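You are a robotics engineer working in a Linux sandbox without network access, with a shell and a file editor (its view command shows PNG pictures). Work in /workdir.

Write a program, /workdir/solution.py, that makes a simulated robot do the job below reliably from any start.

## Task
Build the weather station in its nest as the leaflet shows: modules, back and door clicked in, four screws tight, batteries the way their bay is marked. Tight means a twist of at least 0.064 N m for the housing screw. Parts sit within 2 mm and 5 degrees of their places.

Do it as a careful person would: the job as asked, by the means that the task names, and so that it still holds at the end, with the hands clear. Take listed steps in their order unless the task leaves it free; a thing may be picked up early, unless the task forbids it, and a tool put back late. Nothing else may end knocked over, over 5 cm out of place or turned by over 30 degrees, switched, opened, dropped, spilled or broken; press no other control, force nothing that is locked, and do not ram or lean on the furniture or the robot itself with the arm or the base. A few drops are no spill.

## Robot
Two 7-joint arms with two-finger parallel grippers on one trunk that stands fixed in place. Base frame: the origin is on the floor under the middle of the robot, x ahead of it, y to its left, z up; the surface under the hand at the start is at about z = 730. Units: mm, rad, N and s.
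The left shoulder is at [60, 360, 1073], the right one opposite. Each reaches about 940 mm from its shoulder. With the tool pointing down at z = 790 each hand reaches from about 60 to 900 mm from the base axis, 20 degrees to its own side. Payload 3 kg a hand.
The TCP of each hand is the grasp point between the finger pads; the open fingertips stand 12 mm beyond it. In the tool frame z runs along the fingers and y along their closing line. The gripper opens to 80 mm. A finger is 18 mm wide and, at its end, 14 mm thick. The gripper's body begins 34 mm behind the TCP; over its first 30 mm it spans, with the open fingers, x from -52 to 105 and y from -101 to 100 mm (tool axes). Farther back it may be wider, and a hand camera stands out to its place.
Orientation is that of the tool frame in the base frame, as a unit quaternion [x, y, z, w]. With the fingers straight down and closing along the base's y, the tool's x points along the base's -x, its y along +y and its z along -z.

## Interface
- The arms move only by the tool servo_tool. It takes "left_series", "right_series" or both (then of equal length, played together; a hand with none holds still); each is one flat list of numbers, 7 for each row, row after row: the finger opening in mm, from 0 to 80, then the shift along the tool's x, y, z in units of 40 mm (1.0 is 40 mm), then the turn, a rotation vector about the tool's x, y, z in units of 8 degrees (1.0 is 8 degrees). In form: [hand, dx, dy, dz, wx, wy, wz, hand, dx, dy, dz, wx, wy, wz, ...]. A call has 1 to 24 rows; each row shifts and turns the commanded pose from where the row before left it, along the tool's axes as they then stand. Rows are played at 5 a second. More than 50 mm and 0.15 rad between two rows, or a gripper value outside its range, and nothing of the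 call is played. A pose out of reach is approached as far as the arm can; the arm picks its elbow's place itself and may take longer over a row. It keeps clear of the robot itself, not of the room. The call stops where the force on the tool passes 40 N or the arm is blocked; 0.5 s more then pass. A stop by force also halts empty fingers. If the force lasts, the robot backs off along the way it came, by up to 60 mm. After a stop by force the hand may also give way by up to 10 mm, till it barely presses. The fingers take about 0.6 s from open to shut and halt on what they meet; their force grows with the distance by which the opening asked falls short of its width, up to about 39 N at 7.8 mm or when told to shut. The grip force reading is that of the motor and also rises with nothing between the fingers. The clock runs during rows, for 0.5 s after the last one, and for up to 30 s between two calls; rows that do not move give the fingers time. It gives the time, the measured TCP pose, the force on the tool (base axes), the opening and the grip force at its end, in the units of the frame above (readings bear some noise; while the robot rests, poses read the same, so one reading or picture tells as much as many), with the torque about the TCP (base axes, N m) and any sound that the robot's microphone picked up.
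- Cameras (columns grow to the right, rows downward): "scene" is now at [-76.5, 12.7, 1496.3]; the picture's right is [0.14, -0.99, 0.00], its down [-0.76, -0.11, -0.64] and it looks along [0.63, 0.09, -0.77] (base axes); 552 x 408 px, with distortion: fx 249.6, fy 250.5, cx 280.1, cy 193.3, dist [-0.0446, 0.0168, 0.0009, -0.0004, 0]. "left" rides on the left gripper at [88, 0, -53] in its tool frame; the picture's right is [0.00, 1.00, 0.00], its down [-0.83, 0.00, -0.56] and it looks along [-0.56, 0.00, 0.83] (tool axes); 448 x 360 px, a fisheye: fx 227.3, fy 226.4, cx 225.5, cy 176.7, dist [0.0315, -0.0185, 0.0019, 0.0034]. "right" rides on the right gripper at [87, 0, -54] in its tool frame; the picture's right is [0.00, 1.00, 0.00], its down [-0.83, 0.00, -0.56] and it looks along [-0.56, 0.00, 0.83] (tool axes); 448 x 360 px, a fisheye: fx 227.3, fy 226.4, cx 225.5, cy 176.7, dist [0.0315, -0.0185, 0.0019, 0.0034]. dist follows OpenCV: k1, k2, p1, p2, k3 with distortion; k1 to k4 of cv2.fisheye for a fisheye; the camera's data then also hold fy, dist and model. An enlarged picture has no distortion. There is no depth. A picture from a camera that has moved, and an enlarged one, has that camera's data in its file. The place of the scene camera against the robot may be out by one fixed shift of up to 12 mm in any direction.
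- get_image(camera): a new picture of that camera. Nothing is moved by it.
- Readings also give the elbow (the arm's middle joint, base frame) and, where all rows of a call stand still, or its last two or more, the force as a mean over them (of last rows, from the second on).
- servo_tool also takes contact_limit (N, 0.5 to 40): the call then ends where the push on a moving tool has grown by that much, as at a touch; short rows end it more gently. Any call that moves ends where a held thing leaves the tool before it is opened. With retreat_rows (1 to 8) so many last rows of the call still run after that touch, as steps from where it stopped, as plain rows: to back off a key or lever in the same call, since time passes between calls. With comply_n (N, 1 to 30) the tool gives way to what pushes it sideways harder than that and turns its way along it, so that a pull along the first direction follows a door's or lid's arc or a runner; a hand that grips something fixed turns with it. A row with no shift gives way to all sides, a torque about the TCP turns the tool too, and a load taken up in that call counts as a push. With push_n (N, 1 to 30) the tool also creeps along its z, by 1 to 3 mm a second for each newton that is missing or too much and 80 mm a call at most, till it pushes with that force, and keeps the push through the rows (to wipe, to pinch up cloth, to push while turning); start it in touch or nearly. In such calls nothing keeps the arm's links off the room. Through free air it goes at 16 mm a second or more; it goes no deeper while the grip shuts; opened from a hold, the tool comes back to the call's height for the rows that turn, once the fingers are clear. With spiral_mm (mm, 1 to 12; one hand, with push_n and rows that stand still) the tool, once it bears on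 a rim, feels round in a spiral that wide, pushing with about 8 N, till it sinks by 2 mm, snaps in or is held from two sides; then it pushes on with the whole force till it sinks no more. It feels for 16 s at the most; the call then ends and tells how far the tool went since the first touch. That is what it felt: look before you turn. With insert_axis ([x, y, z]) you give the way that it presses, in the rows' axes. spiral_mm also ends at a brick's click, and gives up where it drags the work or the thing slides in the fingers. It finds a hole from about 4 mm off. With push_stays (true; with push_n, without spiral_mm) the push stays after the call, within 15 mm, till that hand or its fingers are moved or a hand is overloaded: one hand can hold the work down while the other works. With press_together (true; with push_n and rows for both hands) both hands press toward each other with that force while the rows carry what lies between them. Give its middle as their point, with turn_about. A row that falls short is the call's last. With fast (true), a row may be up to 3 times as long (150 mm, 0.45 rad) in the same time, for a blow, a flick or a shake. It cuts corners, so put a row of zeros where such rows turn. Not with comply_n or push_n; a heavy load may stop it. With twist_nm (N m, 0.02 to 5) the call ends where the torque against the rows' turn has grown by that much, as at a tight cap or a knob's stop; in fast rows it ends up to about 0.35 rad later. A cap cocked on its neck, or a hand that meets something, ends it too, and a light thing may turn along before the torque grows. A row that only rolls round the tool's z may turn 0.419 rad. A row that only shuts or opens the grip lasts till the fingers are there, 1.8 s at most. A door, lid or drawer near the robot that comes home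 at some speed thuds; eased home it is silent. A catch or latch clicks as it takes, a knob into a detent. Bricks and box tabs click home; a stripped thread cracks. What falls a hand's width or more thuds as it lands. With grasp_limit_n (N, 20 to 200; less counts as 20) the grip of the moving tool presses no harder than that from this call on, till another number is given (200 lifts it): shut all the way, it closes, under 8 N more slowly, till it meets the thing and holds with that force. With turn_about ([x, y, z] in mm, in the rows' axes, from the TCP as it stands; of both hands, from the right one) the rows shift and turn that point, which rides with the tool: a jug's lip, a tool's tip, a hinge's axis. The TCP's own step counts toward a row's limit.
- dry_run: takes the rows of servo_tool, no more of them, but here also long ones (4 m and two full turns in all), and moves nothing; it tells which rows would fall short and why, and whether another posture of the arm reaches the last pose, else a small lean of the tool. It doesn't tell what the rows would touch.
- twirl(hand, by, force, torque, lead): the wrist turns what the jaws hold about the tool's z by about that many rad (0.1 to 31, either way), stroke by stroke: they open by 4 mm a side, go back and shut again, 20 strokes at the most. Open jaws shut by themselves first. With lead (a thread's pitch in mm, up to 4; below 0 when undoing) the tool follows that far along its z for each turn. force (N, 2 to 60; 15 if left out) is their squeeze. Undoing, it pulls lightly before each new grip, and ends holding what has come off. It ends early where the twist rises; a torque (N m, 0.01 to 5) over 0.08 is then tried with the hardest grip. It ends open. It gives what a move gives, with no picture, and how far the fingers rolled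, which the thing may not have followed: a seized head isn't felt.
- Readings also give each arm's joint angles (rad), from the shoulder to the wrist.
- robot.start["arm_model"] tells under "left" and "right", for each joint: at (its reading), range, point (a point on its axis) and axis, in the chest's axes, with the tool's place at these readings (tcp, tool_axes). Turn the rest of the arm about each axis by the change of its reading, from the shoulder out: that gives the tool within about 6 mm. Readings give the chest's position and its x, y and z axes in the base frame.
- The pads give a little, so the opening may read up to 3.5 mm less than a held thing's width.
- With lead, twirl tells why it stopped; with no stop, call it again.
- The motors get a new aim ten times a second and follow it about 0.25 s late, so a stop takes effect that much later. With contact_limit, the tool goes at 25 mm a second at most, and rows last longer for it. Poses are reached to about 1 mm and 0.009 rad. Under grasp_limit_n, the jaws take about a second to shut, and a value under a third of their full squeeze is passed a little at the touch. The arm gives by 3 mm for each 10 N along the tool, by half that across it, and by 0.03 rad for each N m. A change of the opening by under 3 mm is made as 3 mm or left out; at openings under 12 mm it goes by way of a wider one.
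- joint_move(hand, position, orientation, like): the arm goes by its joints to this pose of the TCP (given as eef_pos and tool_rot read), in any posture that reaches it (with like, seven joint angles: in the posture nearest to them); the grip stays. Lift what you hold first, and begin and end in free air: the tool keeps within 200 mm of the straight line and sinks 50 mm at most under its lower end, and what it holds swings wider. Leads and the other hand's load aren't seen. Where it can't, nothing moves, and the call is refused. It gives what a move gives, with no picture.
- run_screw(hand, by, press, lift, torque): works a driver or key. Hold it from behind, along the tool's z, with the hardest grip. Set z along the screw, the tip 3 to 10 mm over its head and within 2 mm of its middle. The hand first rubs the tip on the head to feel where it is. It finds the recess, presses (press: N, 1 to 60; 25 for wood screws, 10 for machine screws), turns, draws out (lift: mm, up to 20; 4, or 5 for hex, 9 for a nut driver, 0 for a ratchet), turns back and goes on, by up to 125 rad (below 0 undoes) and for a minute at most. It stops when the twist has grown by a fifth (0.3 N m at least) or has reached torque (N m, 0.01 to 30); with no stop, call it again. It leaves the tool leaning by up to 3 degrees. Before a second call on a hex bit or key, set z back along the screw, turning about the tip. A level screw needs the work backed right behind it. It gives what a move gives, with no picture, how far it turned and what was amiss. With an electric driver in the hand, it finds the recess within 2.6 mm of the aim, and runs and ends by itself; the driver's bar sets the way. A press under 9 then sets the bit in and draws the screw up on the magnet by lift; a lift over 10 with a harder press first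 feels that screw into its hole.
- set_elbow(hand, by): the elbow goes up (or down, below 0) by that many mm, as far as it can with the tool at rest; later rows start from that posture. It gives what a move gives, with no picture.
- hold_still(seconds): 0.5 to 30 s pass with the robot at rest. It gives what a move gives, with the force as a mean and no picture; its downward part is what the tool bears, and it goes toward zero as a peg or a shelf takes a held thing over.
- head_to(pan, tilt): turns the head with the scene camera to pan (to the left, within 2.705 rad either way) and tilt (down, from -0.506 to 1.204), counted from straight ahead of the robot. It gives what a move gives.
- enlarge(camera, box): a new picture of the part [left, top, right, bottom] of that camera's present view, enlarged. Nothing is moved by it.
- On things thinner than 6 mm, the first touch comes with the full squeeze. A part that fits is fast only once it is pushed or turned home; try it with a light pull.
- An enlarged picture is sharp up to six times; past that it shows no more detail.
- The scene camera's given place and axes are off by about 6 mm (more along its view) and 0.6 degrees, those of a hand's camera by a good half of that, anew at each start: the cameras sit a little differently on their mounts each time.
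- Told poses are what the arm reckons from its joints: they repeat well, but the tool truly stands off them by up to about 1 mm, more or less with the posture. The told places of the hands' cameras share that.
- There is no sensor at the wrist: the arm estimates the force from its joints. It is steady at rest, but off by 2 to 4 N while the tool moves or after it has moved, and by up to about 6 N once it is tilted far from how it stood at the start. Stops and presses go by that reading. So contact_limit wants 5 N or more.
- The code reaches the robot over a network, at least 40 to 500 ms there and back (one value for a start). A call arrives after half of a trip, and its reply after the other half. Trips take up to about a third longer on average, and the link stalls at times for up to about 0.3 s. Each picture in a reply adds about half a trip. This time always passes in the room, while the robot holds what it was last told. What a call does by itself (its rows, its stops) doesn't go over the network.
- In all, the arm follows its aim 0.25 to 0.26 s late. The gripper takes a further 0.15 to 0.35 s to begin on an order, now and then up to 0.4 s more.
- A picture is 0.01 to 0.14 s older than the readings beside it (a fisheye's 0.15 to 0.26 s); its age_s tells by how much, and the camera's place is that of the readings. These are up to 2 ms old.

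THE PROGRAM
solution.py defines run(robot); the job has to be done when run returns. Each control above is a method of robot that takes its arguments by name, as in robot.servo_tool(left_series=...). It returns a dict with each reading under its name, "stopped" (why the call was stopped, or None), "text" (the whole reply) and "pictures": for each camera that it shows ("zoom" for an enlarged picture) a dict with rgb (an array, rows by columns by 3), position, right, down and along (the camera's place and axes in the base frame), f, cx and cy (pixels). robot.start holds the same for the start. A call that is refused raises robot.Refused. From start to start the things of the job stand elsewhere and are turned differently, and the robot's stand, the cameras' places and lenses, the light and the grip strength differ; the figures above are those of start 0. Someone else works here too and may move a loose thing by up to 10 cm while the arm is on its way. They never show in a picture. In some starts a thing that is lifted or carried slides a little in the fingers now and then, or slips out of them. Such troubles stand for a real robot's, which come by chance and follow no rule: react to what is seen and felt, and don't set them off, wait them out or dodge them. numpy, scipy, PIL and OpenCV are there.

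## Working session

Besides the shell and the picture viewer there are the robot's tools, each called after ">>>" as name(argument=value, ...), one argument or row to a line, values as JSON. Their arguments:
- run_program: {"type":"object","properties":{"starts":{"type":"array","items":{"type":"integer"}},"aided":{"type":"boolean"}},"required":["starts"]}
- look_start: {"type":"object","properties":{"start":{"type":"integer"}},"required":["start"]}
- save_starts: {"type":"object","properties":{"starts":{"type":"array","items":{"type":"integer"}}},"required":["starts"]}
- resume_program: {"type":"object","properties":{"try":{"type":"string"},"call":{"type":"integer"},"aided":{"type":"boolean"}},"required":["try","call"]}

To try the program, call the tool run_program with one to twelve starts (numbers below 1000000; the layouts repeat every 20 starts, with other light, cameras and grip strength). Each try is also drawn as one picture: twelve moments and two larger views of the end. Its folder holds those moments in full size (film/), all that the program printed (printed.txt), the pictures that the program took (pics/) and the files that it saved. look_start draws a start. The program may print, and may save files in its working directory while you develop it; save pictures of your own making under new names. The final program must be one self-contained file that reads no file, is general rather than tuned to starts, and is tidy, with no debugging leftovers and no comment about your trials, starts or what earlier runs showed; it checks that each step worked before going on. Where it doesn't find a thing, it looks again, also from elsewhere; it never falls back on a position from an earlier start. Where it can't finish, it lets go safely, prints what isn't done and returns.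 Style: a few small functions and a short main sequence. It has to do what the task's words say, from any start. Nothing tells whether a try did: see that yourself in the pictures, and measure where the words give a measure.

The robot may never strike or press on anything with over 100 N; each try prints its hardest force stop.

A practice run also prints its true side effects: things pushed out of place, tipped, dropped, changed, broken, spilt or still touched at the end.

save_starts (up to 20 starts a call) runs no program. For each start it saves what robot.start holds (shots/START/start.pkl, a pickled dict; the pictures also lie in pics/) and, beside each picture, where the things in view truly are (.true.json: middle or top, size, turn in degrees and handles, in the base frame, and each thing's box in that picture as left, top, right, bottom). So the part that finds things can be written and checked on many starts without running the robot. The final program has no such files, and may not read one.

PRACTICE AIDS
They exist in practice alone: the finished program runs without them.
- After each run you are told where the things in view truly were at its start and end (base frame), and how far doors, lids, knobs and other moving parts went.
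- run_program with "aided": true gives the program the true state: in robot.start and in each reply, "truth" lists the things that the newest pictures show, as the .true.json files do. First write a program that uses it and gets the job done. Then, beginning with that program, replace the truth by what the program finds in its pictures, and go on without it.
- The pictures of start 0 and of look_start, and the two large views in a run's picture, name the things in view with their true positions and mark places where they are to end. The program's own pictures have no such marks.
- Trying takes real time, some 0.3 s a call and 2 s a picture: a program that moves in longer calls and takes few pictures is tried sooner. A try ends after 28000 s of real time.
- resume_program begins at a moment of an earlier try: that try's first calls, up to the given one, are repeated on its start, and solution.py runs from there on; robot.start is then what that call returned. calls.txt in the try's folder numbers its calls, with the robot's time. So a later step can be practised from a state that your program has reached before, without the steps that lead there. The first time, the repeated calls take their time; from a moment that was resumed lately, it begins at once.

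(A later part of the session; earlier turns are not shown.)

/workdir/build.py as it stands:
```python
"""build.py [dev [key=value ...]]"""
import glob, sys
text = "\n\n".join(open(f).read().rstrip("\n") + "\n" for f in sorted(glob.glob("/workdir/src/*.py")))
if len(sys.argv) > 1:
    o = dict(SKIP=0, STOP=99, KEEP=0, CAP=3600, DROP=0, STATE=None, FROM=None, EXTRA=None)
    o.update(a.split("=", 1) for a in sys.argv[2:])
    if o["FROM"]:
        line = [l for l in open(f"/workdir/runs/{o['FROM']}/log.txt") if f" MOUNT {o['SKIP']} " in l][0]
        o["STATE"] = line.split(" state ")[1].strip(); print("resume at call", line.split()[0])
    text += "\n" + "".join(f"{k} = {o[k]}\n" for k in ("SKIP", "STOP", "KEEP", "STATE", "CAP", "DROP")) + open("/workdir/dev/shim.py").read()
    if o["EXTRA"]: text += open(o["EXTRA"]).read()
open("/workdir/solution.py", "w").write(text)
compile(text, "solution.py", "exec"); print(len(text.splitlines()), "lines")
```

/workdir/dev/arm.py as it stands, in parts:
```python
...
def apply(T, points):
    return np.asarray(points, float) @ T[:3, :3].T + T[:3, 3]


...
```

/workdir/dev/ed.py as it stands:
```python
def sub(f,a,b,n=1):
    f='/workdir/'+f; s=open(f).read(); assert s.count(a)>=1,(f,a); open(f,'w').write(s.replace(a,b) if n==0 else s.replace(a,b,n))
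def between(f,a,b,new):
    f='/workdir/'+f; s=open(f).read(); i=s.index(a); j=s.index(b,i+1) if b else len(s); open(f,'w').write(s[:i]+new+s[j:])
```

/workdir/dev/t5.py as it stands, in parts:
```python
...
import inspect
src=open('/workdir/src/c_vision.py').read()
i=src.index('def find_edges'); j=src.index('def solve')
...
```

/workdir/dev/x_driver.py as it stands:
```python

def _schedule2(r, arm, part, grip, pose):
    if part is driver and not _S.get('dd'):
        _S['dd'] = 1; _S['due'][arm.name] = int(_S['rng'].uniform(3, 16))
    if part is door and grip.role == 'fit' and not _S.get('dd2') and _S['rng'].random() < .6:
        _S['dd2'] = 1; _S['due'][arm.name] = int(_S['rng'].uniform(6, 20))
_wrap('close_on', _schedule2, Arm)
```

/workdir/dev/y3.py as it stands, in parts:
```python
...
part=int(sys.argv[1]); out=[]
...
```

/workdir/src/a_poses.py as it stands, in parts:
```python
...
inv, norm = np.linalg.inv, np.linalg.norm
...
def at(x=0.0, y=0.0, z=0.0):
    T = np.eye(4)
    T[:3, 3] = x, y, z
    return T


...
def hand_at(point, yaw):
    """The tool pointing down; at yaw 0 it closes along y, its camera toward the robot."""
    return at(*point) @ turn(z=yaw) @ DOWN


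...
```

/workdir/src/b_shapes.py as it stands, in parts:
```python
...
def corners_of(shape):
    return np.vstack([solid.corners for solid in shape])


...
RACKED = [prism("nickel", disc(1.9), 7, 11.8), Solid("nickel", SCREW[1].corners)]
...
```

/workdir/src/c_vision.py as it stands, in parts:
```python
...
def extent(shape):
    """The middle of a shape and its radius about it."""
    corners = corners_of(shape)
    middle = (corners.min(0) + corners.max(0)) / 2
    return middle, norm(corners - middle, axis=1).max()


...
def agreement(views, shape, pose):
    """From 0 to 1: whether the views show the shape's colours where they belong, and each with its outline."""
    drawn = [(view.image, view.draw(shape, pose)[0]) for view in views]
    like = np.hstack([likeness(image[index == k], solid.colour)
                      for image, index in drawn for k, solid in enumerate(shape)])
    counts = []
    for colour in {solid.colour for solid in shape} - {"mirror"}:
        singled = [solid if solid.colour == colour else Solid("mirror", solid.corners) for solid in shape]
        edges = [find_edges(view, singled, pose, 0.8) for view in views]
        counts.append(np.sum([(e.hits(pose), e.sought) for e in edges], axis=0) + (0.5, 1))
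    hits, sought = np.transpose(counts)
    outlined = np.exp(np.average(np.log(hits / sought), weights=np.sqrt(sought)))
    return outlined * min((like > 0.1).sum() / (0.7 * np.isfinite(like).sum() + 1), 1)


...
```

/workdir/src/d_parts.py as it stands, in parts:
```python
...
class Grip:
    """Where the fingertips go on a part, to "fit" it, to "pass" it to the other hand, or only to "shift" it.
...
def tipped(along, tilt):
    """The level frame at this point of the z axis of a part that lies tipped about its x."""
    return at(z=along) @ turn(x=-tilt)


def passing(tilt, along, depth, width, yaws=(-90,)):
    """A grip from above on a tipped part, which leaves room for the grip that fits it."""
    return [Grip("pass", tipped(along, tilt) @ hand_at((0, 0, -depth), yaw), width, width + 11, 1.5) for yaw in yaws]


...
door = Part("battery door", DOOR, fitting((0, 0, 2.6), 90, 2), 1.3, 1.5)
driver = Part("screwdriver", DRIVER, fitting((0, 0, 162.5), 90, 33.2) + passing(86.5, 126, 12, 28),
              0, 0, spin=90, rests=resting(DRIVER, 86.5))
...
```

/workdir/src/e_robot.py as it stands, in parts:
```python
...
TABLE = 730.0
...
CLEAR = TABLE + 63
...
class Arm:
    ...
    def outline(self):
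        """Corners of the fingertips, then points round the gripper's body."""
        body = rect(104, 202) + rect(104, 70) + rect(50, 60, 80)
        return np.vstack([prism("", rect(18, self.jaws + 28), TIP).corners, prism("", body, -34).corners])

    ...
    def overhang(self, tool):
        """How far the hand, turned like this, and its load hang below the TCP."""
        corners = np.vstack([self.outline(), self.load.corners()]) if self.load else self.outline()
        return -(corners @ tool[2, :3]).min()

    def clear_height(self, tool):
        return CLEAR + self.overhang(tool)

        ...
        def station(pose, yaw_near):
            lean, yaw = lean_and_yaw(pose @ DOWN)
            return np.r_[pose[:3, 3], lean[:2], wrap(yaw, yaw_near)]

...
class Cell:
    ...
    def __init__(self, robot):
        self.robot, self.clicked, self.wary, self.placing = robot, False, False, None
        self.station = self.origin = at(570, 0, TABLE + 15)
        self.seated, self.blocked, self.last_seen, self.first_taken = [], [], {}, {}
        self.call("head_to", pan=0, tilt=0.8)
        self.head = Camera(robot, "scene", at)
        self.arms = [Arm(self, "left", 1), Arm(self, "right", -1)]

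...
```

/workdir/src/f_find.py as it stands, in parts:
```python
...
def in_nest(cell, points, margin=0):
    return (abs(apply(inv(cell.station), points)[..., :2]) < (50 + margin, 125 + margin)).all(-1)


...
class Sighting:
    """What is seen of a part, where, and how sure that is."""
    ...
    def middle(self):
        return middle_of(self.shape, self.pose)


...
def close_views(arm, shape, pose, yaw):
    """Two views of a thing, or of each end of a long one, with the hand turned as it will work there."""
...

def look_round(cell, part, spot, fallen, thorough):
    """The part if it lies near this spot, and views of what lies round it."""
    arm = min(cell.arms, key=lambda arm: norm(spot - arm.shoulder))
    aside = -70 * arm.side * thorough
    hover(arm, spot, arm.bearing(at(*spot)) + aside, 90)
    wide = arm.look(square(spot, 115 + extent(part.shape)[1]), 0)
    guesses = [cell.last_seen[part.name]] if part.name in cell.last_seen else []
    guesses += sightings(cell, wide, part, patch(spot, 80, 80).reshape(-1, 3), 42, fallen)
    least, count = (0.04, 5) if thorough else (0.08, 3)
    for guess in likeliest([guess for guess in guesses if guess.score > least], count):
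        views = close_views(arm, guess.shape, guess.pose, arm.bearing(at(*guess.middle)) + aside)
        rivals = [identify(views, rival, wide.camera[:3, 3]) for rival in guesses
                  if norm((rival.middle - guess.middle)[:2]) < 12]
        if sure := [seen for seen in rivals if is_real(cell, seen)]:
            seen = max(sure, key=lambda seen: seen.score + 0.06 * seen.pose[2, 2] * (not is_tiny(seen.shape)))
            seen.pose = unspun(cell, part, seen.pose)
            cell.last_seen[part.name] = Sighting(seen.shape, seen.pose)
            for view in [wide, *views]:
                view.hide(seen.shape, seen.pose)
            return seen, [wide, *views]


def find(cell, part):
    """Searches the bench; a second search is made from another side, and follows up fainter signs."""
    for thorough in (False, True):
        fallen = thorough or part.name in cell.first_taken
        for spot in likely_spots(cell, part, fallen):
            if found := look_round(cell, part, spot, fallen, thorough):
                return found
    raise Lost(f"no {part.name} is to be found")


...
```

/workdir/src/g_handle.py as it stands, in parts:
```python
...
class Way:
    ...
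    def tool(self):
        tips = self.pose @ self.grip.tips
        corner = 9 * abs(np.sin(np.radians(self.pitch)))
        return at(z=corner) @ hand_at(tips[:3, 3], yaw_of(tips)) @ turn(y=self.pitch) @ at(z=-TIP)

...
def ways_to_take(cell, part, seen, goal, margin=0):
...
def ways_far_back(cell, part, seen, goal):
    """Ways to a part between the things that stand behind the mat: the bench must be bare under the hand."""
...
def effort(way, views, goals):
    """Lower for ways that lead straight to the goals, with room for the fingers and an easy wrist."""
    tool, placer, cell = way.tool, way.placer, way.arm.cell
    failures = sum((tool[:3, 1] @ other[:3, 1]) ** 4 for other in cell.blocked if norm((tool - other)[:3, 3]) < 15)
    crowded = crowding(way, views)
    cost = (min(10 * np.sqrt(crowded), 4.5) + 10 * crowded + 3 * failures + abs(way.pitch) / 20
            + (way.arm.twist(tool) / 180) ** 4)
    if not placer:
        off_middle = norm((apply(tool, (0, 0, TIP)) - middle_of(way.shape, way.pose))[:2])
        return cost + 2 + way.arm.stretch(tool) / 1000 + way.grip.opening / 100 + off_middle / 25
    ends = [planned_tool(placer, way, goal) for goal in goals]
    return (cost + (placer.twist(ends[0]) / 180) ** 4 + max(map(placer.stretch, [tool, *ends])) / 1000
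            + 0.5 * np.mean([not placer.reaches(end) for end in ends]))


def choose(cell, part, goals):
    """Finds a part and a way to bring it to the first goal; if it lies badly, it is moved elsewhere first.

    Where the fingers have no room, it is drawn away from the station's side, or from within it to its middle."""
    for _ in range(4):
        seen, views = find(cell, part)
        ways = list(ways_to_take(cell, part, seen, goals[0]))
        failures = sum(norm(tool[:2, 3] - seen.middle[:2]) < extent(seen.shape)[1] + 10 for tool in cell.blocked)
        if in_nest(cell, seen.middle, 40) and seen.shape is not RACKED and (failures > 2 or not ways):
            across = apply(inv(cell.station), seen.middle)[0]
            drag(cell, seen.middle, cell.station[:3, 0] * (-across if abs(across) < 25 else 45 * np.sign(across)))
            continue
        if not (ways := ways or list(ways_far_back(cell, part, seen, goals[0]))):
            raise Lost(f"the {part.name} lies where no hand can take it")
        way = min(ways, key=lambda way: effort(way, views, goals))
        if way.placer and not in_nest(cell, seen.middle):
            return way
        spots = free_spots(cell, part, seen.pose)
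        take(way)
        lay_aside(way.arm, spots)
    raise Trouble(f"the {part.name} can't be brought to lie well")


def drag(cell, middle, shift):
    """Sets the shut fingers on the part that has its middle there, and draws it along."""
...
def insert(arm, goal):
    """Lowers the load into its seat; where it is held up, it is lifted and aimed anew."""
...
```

View /workdir/runs/073_start759/f1350_take_DRIVER.jpg

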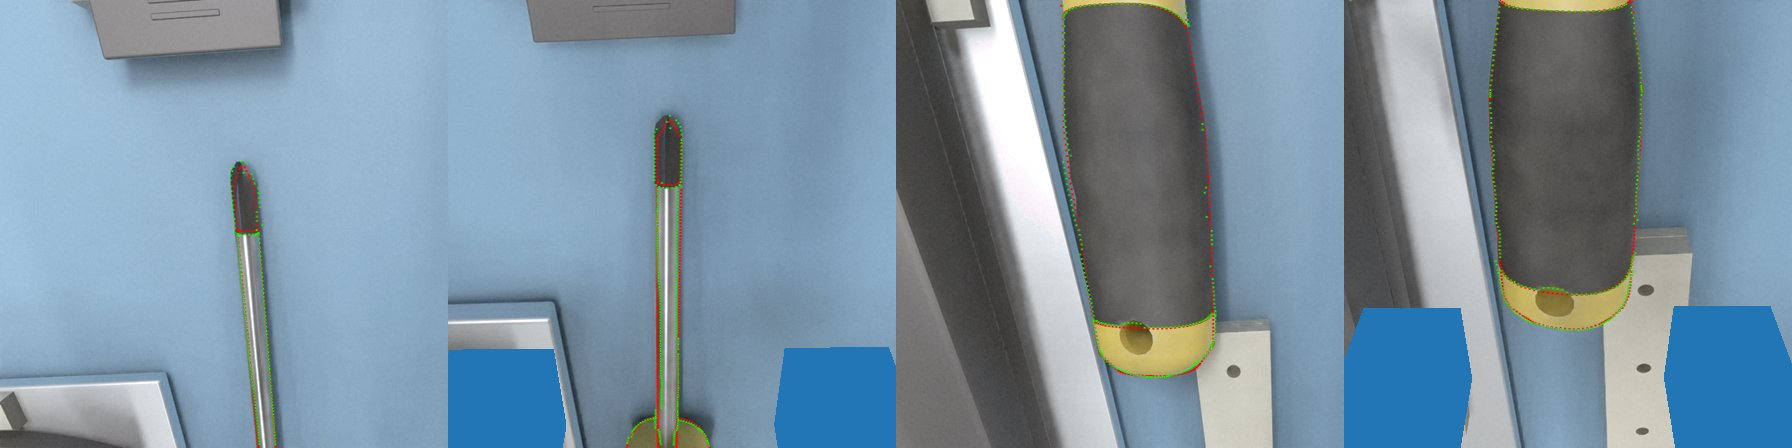

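```bash
cd /workdir && cat > dev/e1.py <<'E'
import sys; sys.path.insert(0,'dev')
from ed import *
sub('src/c_vision.py','''    """From 0 to 1: whether the views show the shape's colours where they belong, and each with its outline."""
''','''    """From 0 to 1: whether the views show most of the shape, its colours where they belong, and their outlines."""
''')
sub('src/c_vision.py','(0.7 * np.isfinite(like).sum() + 1), 1)','(0.7 * max(np.isfinite(like).sum(), 0.6 * len(like)) + 1), 1)')
sub('src/d_parts.py','''def passing(tilt, along, depth, width, yaws=(-90,)):
    """A grip from above on a tipped part, which leaves room for the grip that fits it."""
    return [Grip("pass", tipped(along, tilt) @ hand_at((0, 0, -depth), yaw), width, width + 11, 1.5) for yaw in yaws]''',
'''def passing(tilt, along, depth, width, yaws=(-90,), slack=1.5):
    """A grip from above on a tipped part, which leaves room for the grip that fits it."""
    return [Grip("pass", tipped(along, tilt) @ hand_at((0, 0, -depth), yaw), width, width + 11, slack) for yaw in yaws]''')
sub('src/d_parts.py','passing(86.5, 126, 12, 28),','passing(86.5, 126, 12, 28, slack=7.5),')
sub('src/e_robot.py','return CLEAR + self.overhang(tool)','return self.cell.clear + self.overhang(tool)')
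sub('src/e_robot.py','''        self.station = self.origin = at(570, 0, TABLE + 15)
''','''        self.station = self.origin = at(570, 0, TABLE + 15)
        self.clear = CLEAR
''')
sub('src/f_find.py','''def look_round(cell''','''def keep_above(cell, seen):
    """Has the hands fly high enough to clear a part that may lie on top of the station."""
    corners = apply(seen.pose, corners_of(seen.shape))
    cell.clear = CLEAR + max(np.ptp(corners[:, 2]) - 7, 0) * in_nest(cell, np.vstack([corners, seen.middle])).any()


def look_round(cell''')
sub('src/f_find.py','''        views = close_views(arm, guess.shape, guess.pose, arm.bearing''','''        keep_above(cell, guess)
        views = close_views(arm, guess.shape, guess.pose, arm.bearing''')
sub('src/f_find.py','''            cell.last_seen[part.name] = Sighting(seen.shape, seen.pose)
''','''            cell.last_seen[part.name] = Sighting(seen.shape, seen.pose, 0.2)
            keep_above(cell, seen)
''')
sub('src/f_find.py','is to be found")','is to be found within reach")')
between('src/g_handle.py','def choose(cell','        way = min(ways, key','''def way_out(cell, point):
    """The shift that gives the fingers room: away from the station's end or side, or from within it to its middle."""
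    x, y, _ = apply(inv(cell.station), point)
    shift = (0, 45 * np.sign(y)) if abs(y) > 118 else (45 * np.sign(x), 0) if abs(x) > 25 else (-x, 0)
    return cell.station[:3, :2] @ shift


def choose(cell, part, goals):
    """Finds a part and a way to bring it to the first goal; if it lies badly, it is moved elsewhere first."""
    for _ in range(4):
        seen, views = find(cell, part)
        ways = list(ways_to_take(cell, part, seen, goals[0]))
        failures = sum(norm(tool[:2, 3] - seen.middle[:2]) < extent(seen.shape)[1] + 10 for tool in cell.blocked)
        if in_nest(cell, seen.middle, 40) and seen.shape is not RACKED and (failures > 2 or not ways):
            drag(cell, seen.middle, way_out(cell, seen.middle))
            continue
        if not (ways := ways or list(ways_far_back(cell, part, seen, goals[0]))):
            cell.last_seen[f"out of reach at {seen.middle}"] = cell.last_seen.pop(part.name)
            continue
''')
sub('src/g_handle.py','3 * failures + abs','4 * failures + abs')
E
python3 dev/e1.py && awk 'length>120' src/*.py; python3 build.py dev CAP=6000; dev/lg.sh 073_start745 500 700 220 | grep -v "identify" | head -60
```

```text
1907 lines
#500 652s   gripped right radio module shift w 17.2 slip [-0.  -0.   2.3] [ 0.  10.5 -0. ]
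#502 653s   fit check_load RADIO q0.73 moved [ 0.1  0.2 -0.2] [-0.   1.5  0.5]
#502 653s     slip [0.3 0.1 2.4] [-0.  12.1  0.5] w 17.2 TRUE d=[ 0.8 -0.3 -0.7] yaw-81.0 tilt0
#509 665s   lower right left 0.8 err [0.5 0.6 0.8] [-0.1  0.   0.5] [518.2 101.2 752.9] lean[11.9  0.1] yaw91 F [0.4, 0.4, 1.9]
#513 674s     joint_move right  [379.4, -519.8, 947.7] F [1.3, -0.3, -1.2] T [0.11, 0.15, 0.12] 
#515 678s   hand matches 0.36[518.  91.] 0.21[613.  49.] 0.18[626.  51.] 0.16[636.  50.]
#524 700s   fit locate BOARD q0.78 moved [ 0.5  0.1 -0.2] [-0.   0.   0.1] [668.  -77.6 757.1] lean[ 0.  -0.1] yaw0.1 TRUE d=[-0.   0.4 -0.2] yaw-90.0 tilt0
#524 700s  TAKE radio module fit right pitch 0 placer right twist 92 stretch 566 open 40 cost 2.4 crowd 0.02
#529 708s   fit take RADIO q1.00 moved [-0.3  0.3  0.3] [-0.2 -0.5 -0.2] [518.   91.1 738.3] lean[ 0.2 -0.6] yaw91.1 TRUE d=[-0.1  0.1  0.3] yaw1.0 tilt0
#541 721s   lower right left -0.4 err [ 0.3  0.2 -0.4] [-0.2 -0.2  0.4] [518.2  91.3 754.9] lean[-0.2 -0.2] yaw-179 F [0.9, 0.8, -0.1]
#542 722s   gripped right radio module fit w 29.0 slip [-0.4  0.  -0.4] [0.  0.2 0. ]
#544 724s   fit check_load RADIO q0.88 moved [ 0.2  0.2 -0.1] [-0.  -0.5  0. ]
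#544 724s     slip [-0.2  0.2 -0.5] [-0.  -0.3  0. ] w 29.0 TRUE d=[ 0.6 -0.3  0.3] yaw1.0 tilt0
#546 729s   fit check_load RADIO q0.83 moved [ 0.1  0.3 -0.1] [ 0.  -0.5  0.1]
#546 729s     slip [-0.2  0.3 -0.5] [ 0.  -0.3  0.1] w 29.0 TRUE d=[ 0.3 -0.5 -0.4] yaw-105.0 tilt1
#554 738s   lower right left 2.1 err [0.4 0.7 2.1] [-0.  -0.1  0.3] [ 668.6 -105.1  776.7] lean[-0.3 -0.2] yaw90 F [1.3, 1.8, 1.3]
#565 750s   lower right left 3.8 err [ 0.2 -0.1  4.3] [-0.2  0.2  0.3] [ 668.1 -105.7  786.9] lean[-0.2  0.2] yaw90 F [0.6, 2.1, 2.4]
#566 752s     servo_tool right 8 [668.5, -105.0, 786.8] F [0.1, 1.0, 7.3] T [-0.09, 0.27, 0.04] 
#567 754s     servo_tool right 14 [668.4, -105.0, 786.5] F [-0.7, -0.1, 14.3] T [-0.12, 0.24, 0.02] 
#568 756s     servo_tool right 20 [668.4, -105.0, 786.3] F [-0.6, -0.8, 19.4] T [-0.12, 0.21, 0.04] 
#569 758s     servo_tool right 25 [668.2, -104.9, 785.5] F [-3.8, -2.6, 25.4] T [-0.06, 0.15, -0.02] heard: snap
#571 760s MOUNT 6 pressure module
#584 791s   hand matches 0.38[ 626. -496.] 0.11[ 717. -533.]
#590 805s  TAKE pressure module shift right pitch 0 placer None twist 58 stretch 513 open 27 cost 2.8 crowd 0.00
#595 812s   fit take PRESSURE q0.99 moved [-0.1 -0.3  0.5] [-0.8 -0.6  0.3] [ 629.6 -497.3  730.2] lean[-0.3  0.2] yaw20.1 TRUE d=[-0.3 -0.3 -0.1] yaw-70.0 tilt0
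#607 825s   lower right left 0.7 err [0.4 0.5 0.7] [-0.2  0.2 -0.2] [ 630.1 -496.9  743.7] lean[-0.2  0.2] yaw90 F [-0.7, 1.1, 0.1]
#608 826s   gripped right pressure module shift w 13.0 slip [0.4 0.  1.1] [-0.   0.6 -0. ]
#610 828s   fit check_load PRESSURE q0.36 moved [0.  0.2 0.4] [-0.   1.2  0.1]
#610 828s     slip [0.5 0.2 1.5] [-0.   1.8  0.1] w 13.0 TRUE d=[-0.2 -0.3 -0.8] yaw-91.0 tilt0
#617 841s     servo_tool right  [517.1, 100.5, 752.7] F [1.0, 1.9, 0.7] T [-0.07, 0.37, -0.02] stops so far: 1, the hardest at 40 N | stopped in row 2 (right hand): the force on the tool passed its limit at 40 N (the rea
#617 841s PRINT Trying again: the right hand was stopped: stopped in row 2 (right hand): the force on the tool passed its limit at 40 N (the readings are from after the stop); the commanded pose is now the measured one.
#628 902s     servo_tool right  [517.0, 100.4, 752.9] F [-0.2, 0.6, -0.2] T [-0.02, 0.22, 0.04] stops so far: 2, the hardest at 40 N | stopped in row 2 (right hand): the force on the tool passed its limit at 40 N (the re
#628 902s PRINT Trying again: the right hand was stopped: stopped in row 2 (right hand): the force on the tool passed its limit at 40 N (the readings are from after the stop); the commanded pose is now the measured one.
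#640 965s   lower right left 1.5 err [ 0.1 -0.1  1.5] [-0.3  0.4  0.2] [517.9 100.2 752.6] lean[1.5 0.4] yaw90 F [-0.6, 0.1, 2.6]
#642 969s MOUNT 6 pressure module
#645 1020s   hand matches 0.41[518. 101.] 0.11[631.  45.] 0.10[636.   2.] 0.10[623. -18.]
#654 1090s   fit locate BOARD q0.65 moved [-0.5 -0.2  0.4] [0.  0.  0.1] [667.4 -77.8 757.5] lean[ 0.  -0.1] yaw0.2 TRUE d=[0.4 0.2 0.2] yaw-90.0 tilt0
#654 1090s  TAKE pressure module fit right pitch 0 placer right twist 0 stretch 572 open 24 cost 0.6 crowd 0.00
#659 1110s   fit take PRESSURE q0.95 moved [ 0.  -0.1 -0.2] [-0.4  0.3 -0.2] [518.  100.2 737.9] lean[-0.1 -0.4] yaw0.4 TRUE d=[-0.1  0.2 -0.4] yaw-90.0 tilt0
#671 1124s   lower right left 0.1 err [0.5 0.1 0.1] [-0. -0.  0.] [518.4 100.2 755.3] lean[0. 0.] yaw90 F [0.1, 0.0, 0.0]
#672 1125s   gripped right pressure module fit w 13.0 slip [ 0.1  0.  -0. ] [0.  0.1 0. ]
#674 1128s   fit check_load PRESSURE q0.91 moved [0.1 0.3 0. ] [0.  0.5 0.1]
#674 1128s     slip [ 0.2  0.3 -0. ] [0.  0.6 0.1] w 13.0 TRUE d=[-0.1 -0.2 -0.1] yaw-90.0 tilt0
#676 1142s   fit check_load PRESSURE q0.87 moved [ 0.2  0.3 -0.1] [ 0.  -0.1  0.1]
#676 1142s     slip [ 0.2  0.3 -0.1] [0.  0.  0.1] w 13.0 TRUE d=[ 0.4  0.1 -0.3] yaw-105.0 tilt1
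#684 1152s   lower right left 1.4 err [0.4 0.4 1.6] [-0.2 -0.3  0.3] [ 668.3 -133.1  777.4] lean[-0.2 -0.3] yaw91 F [0.6, 0.5, -0.1]
#695 1166s   lower right left 1.4 err [ 0.  -0.7  1.5] [0.1 0.2 0.3] [ 667.6 -134.4  784.5] lean[0.2 0.2] yaw90 F [1.1, 1.1, 1.4]
#696 1167s     servo_tool right 8 [668.0, -132.8, 783.6] F [0.5, -0.2, 8.0] T [-0.1, 0.26, -0.04] heard: snap | stops so far: 2, the hardest at 40 N
#697 1169s MOUNT 7 back
```

```bash
cd /workdir && rm -rf runs/072_*/pics && python3 build.py dev CAP=5000 EXTRA=dev/x_driver.py && df -h . | tail -1
```

```text
1914 lines
/dev/vda        252G  5.3G   76G   7% /
```

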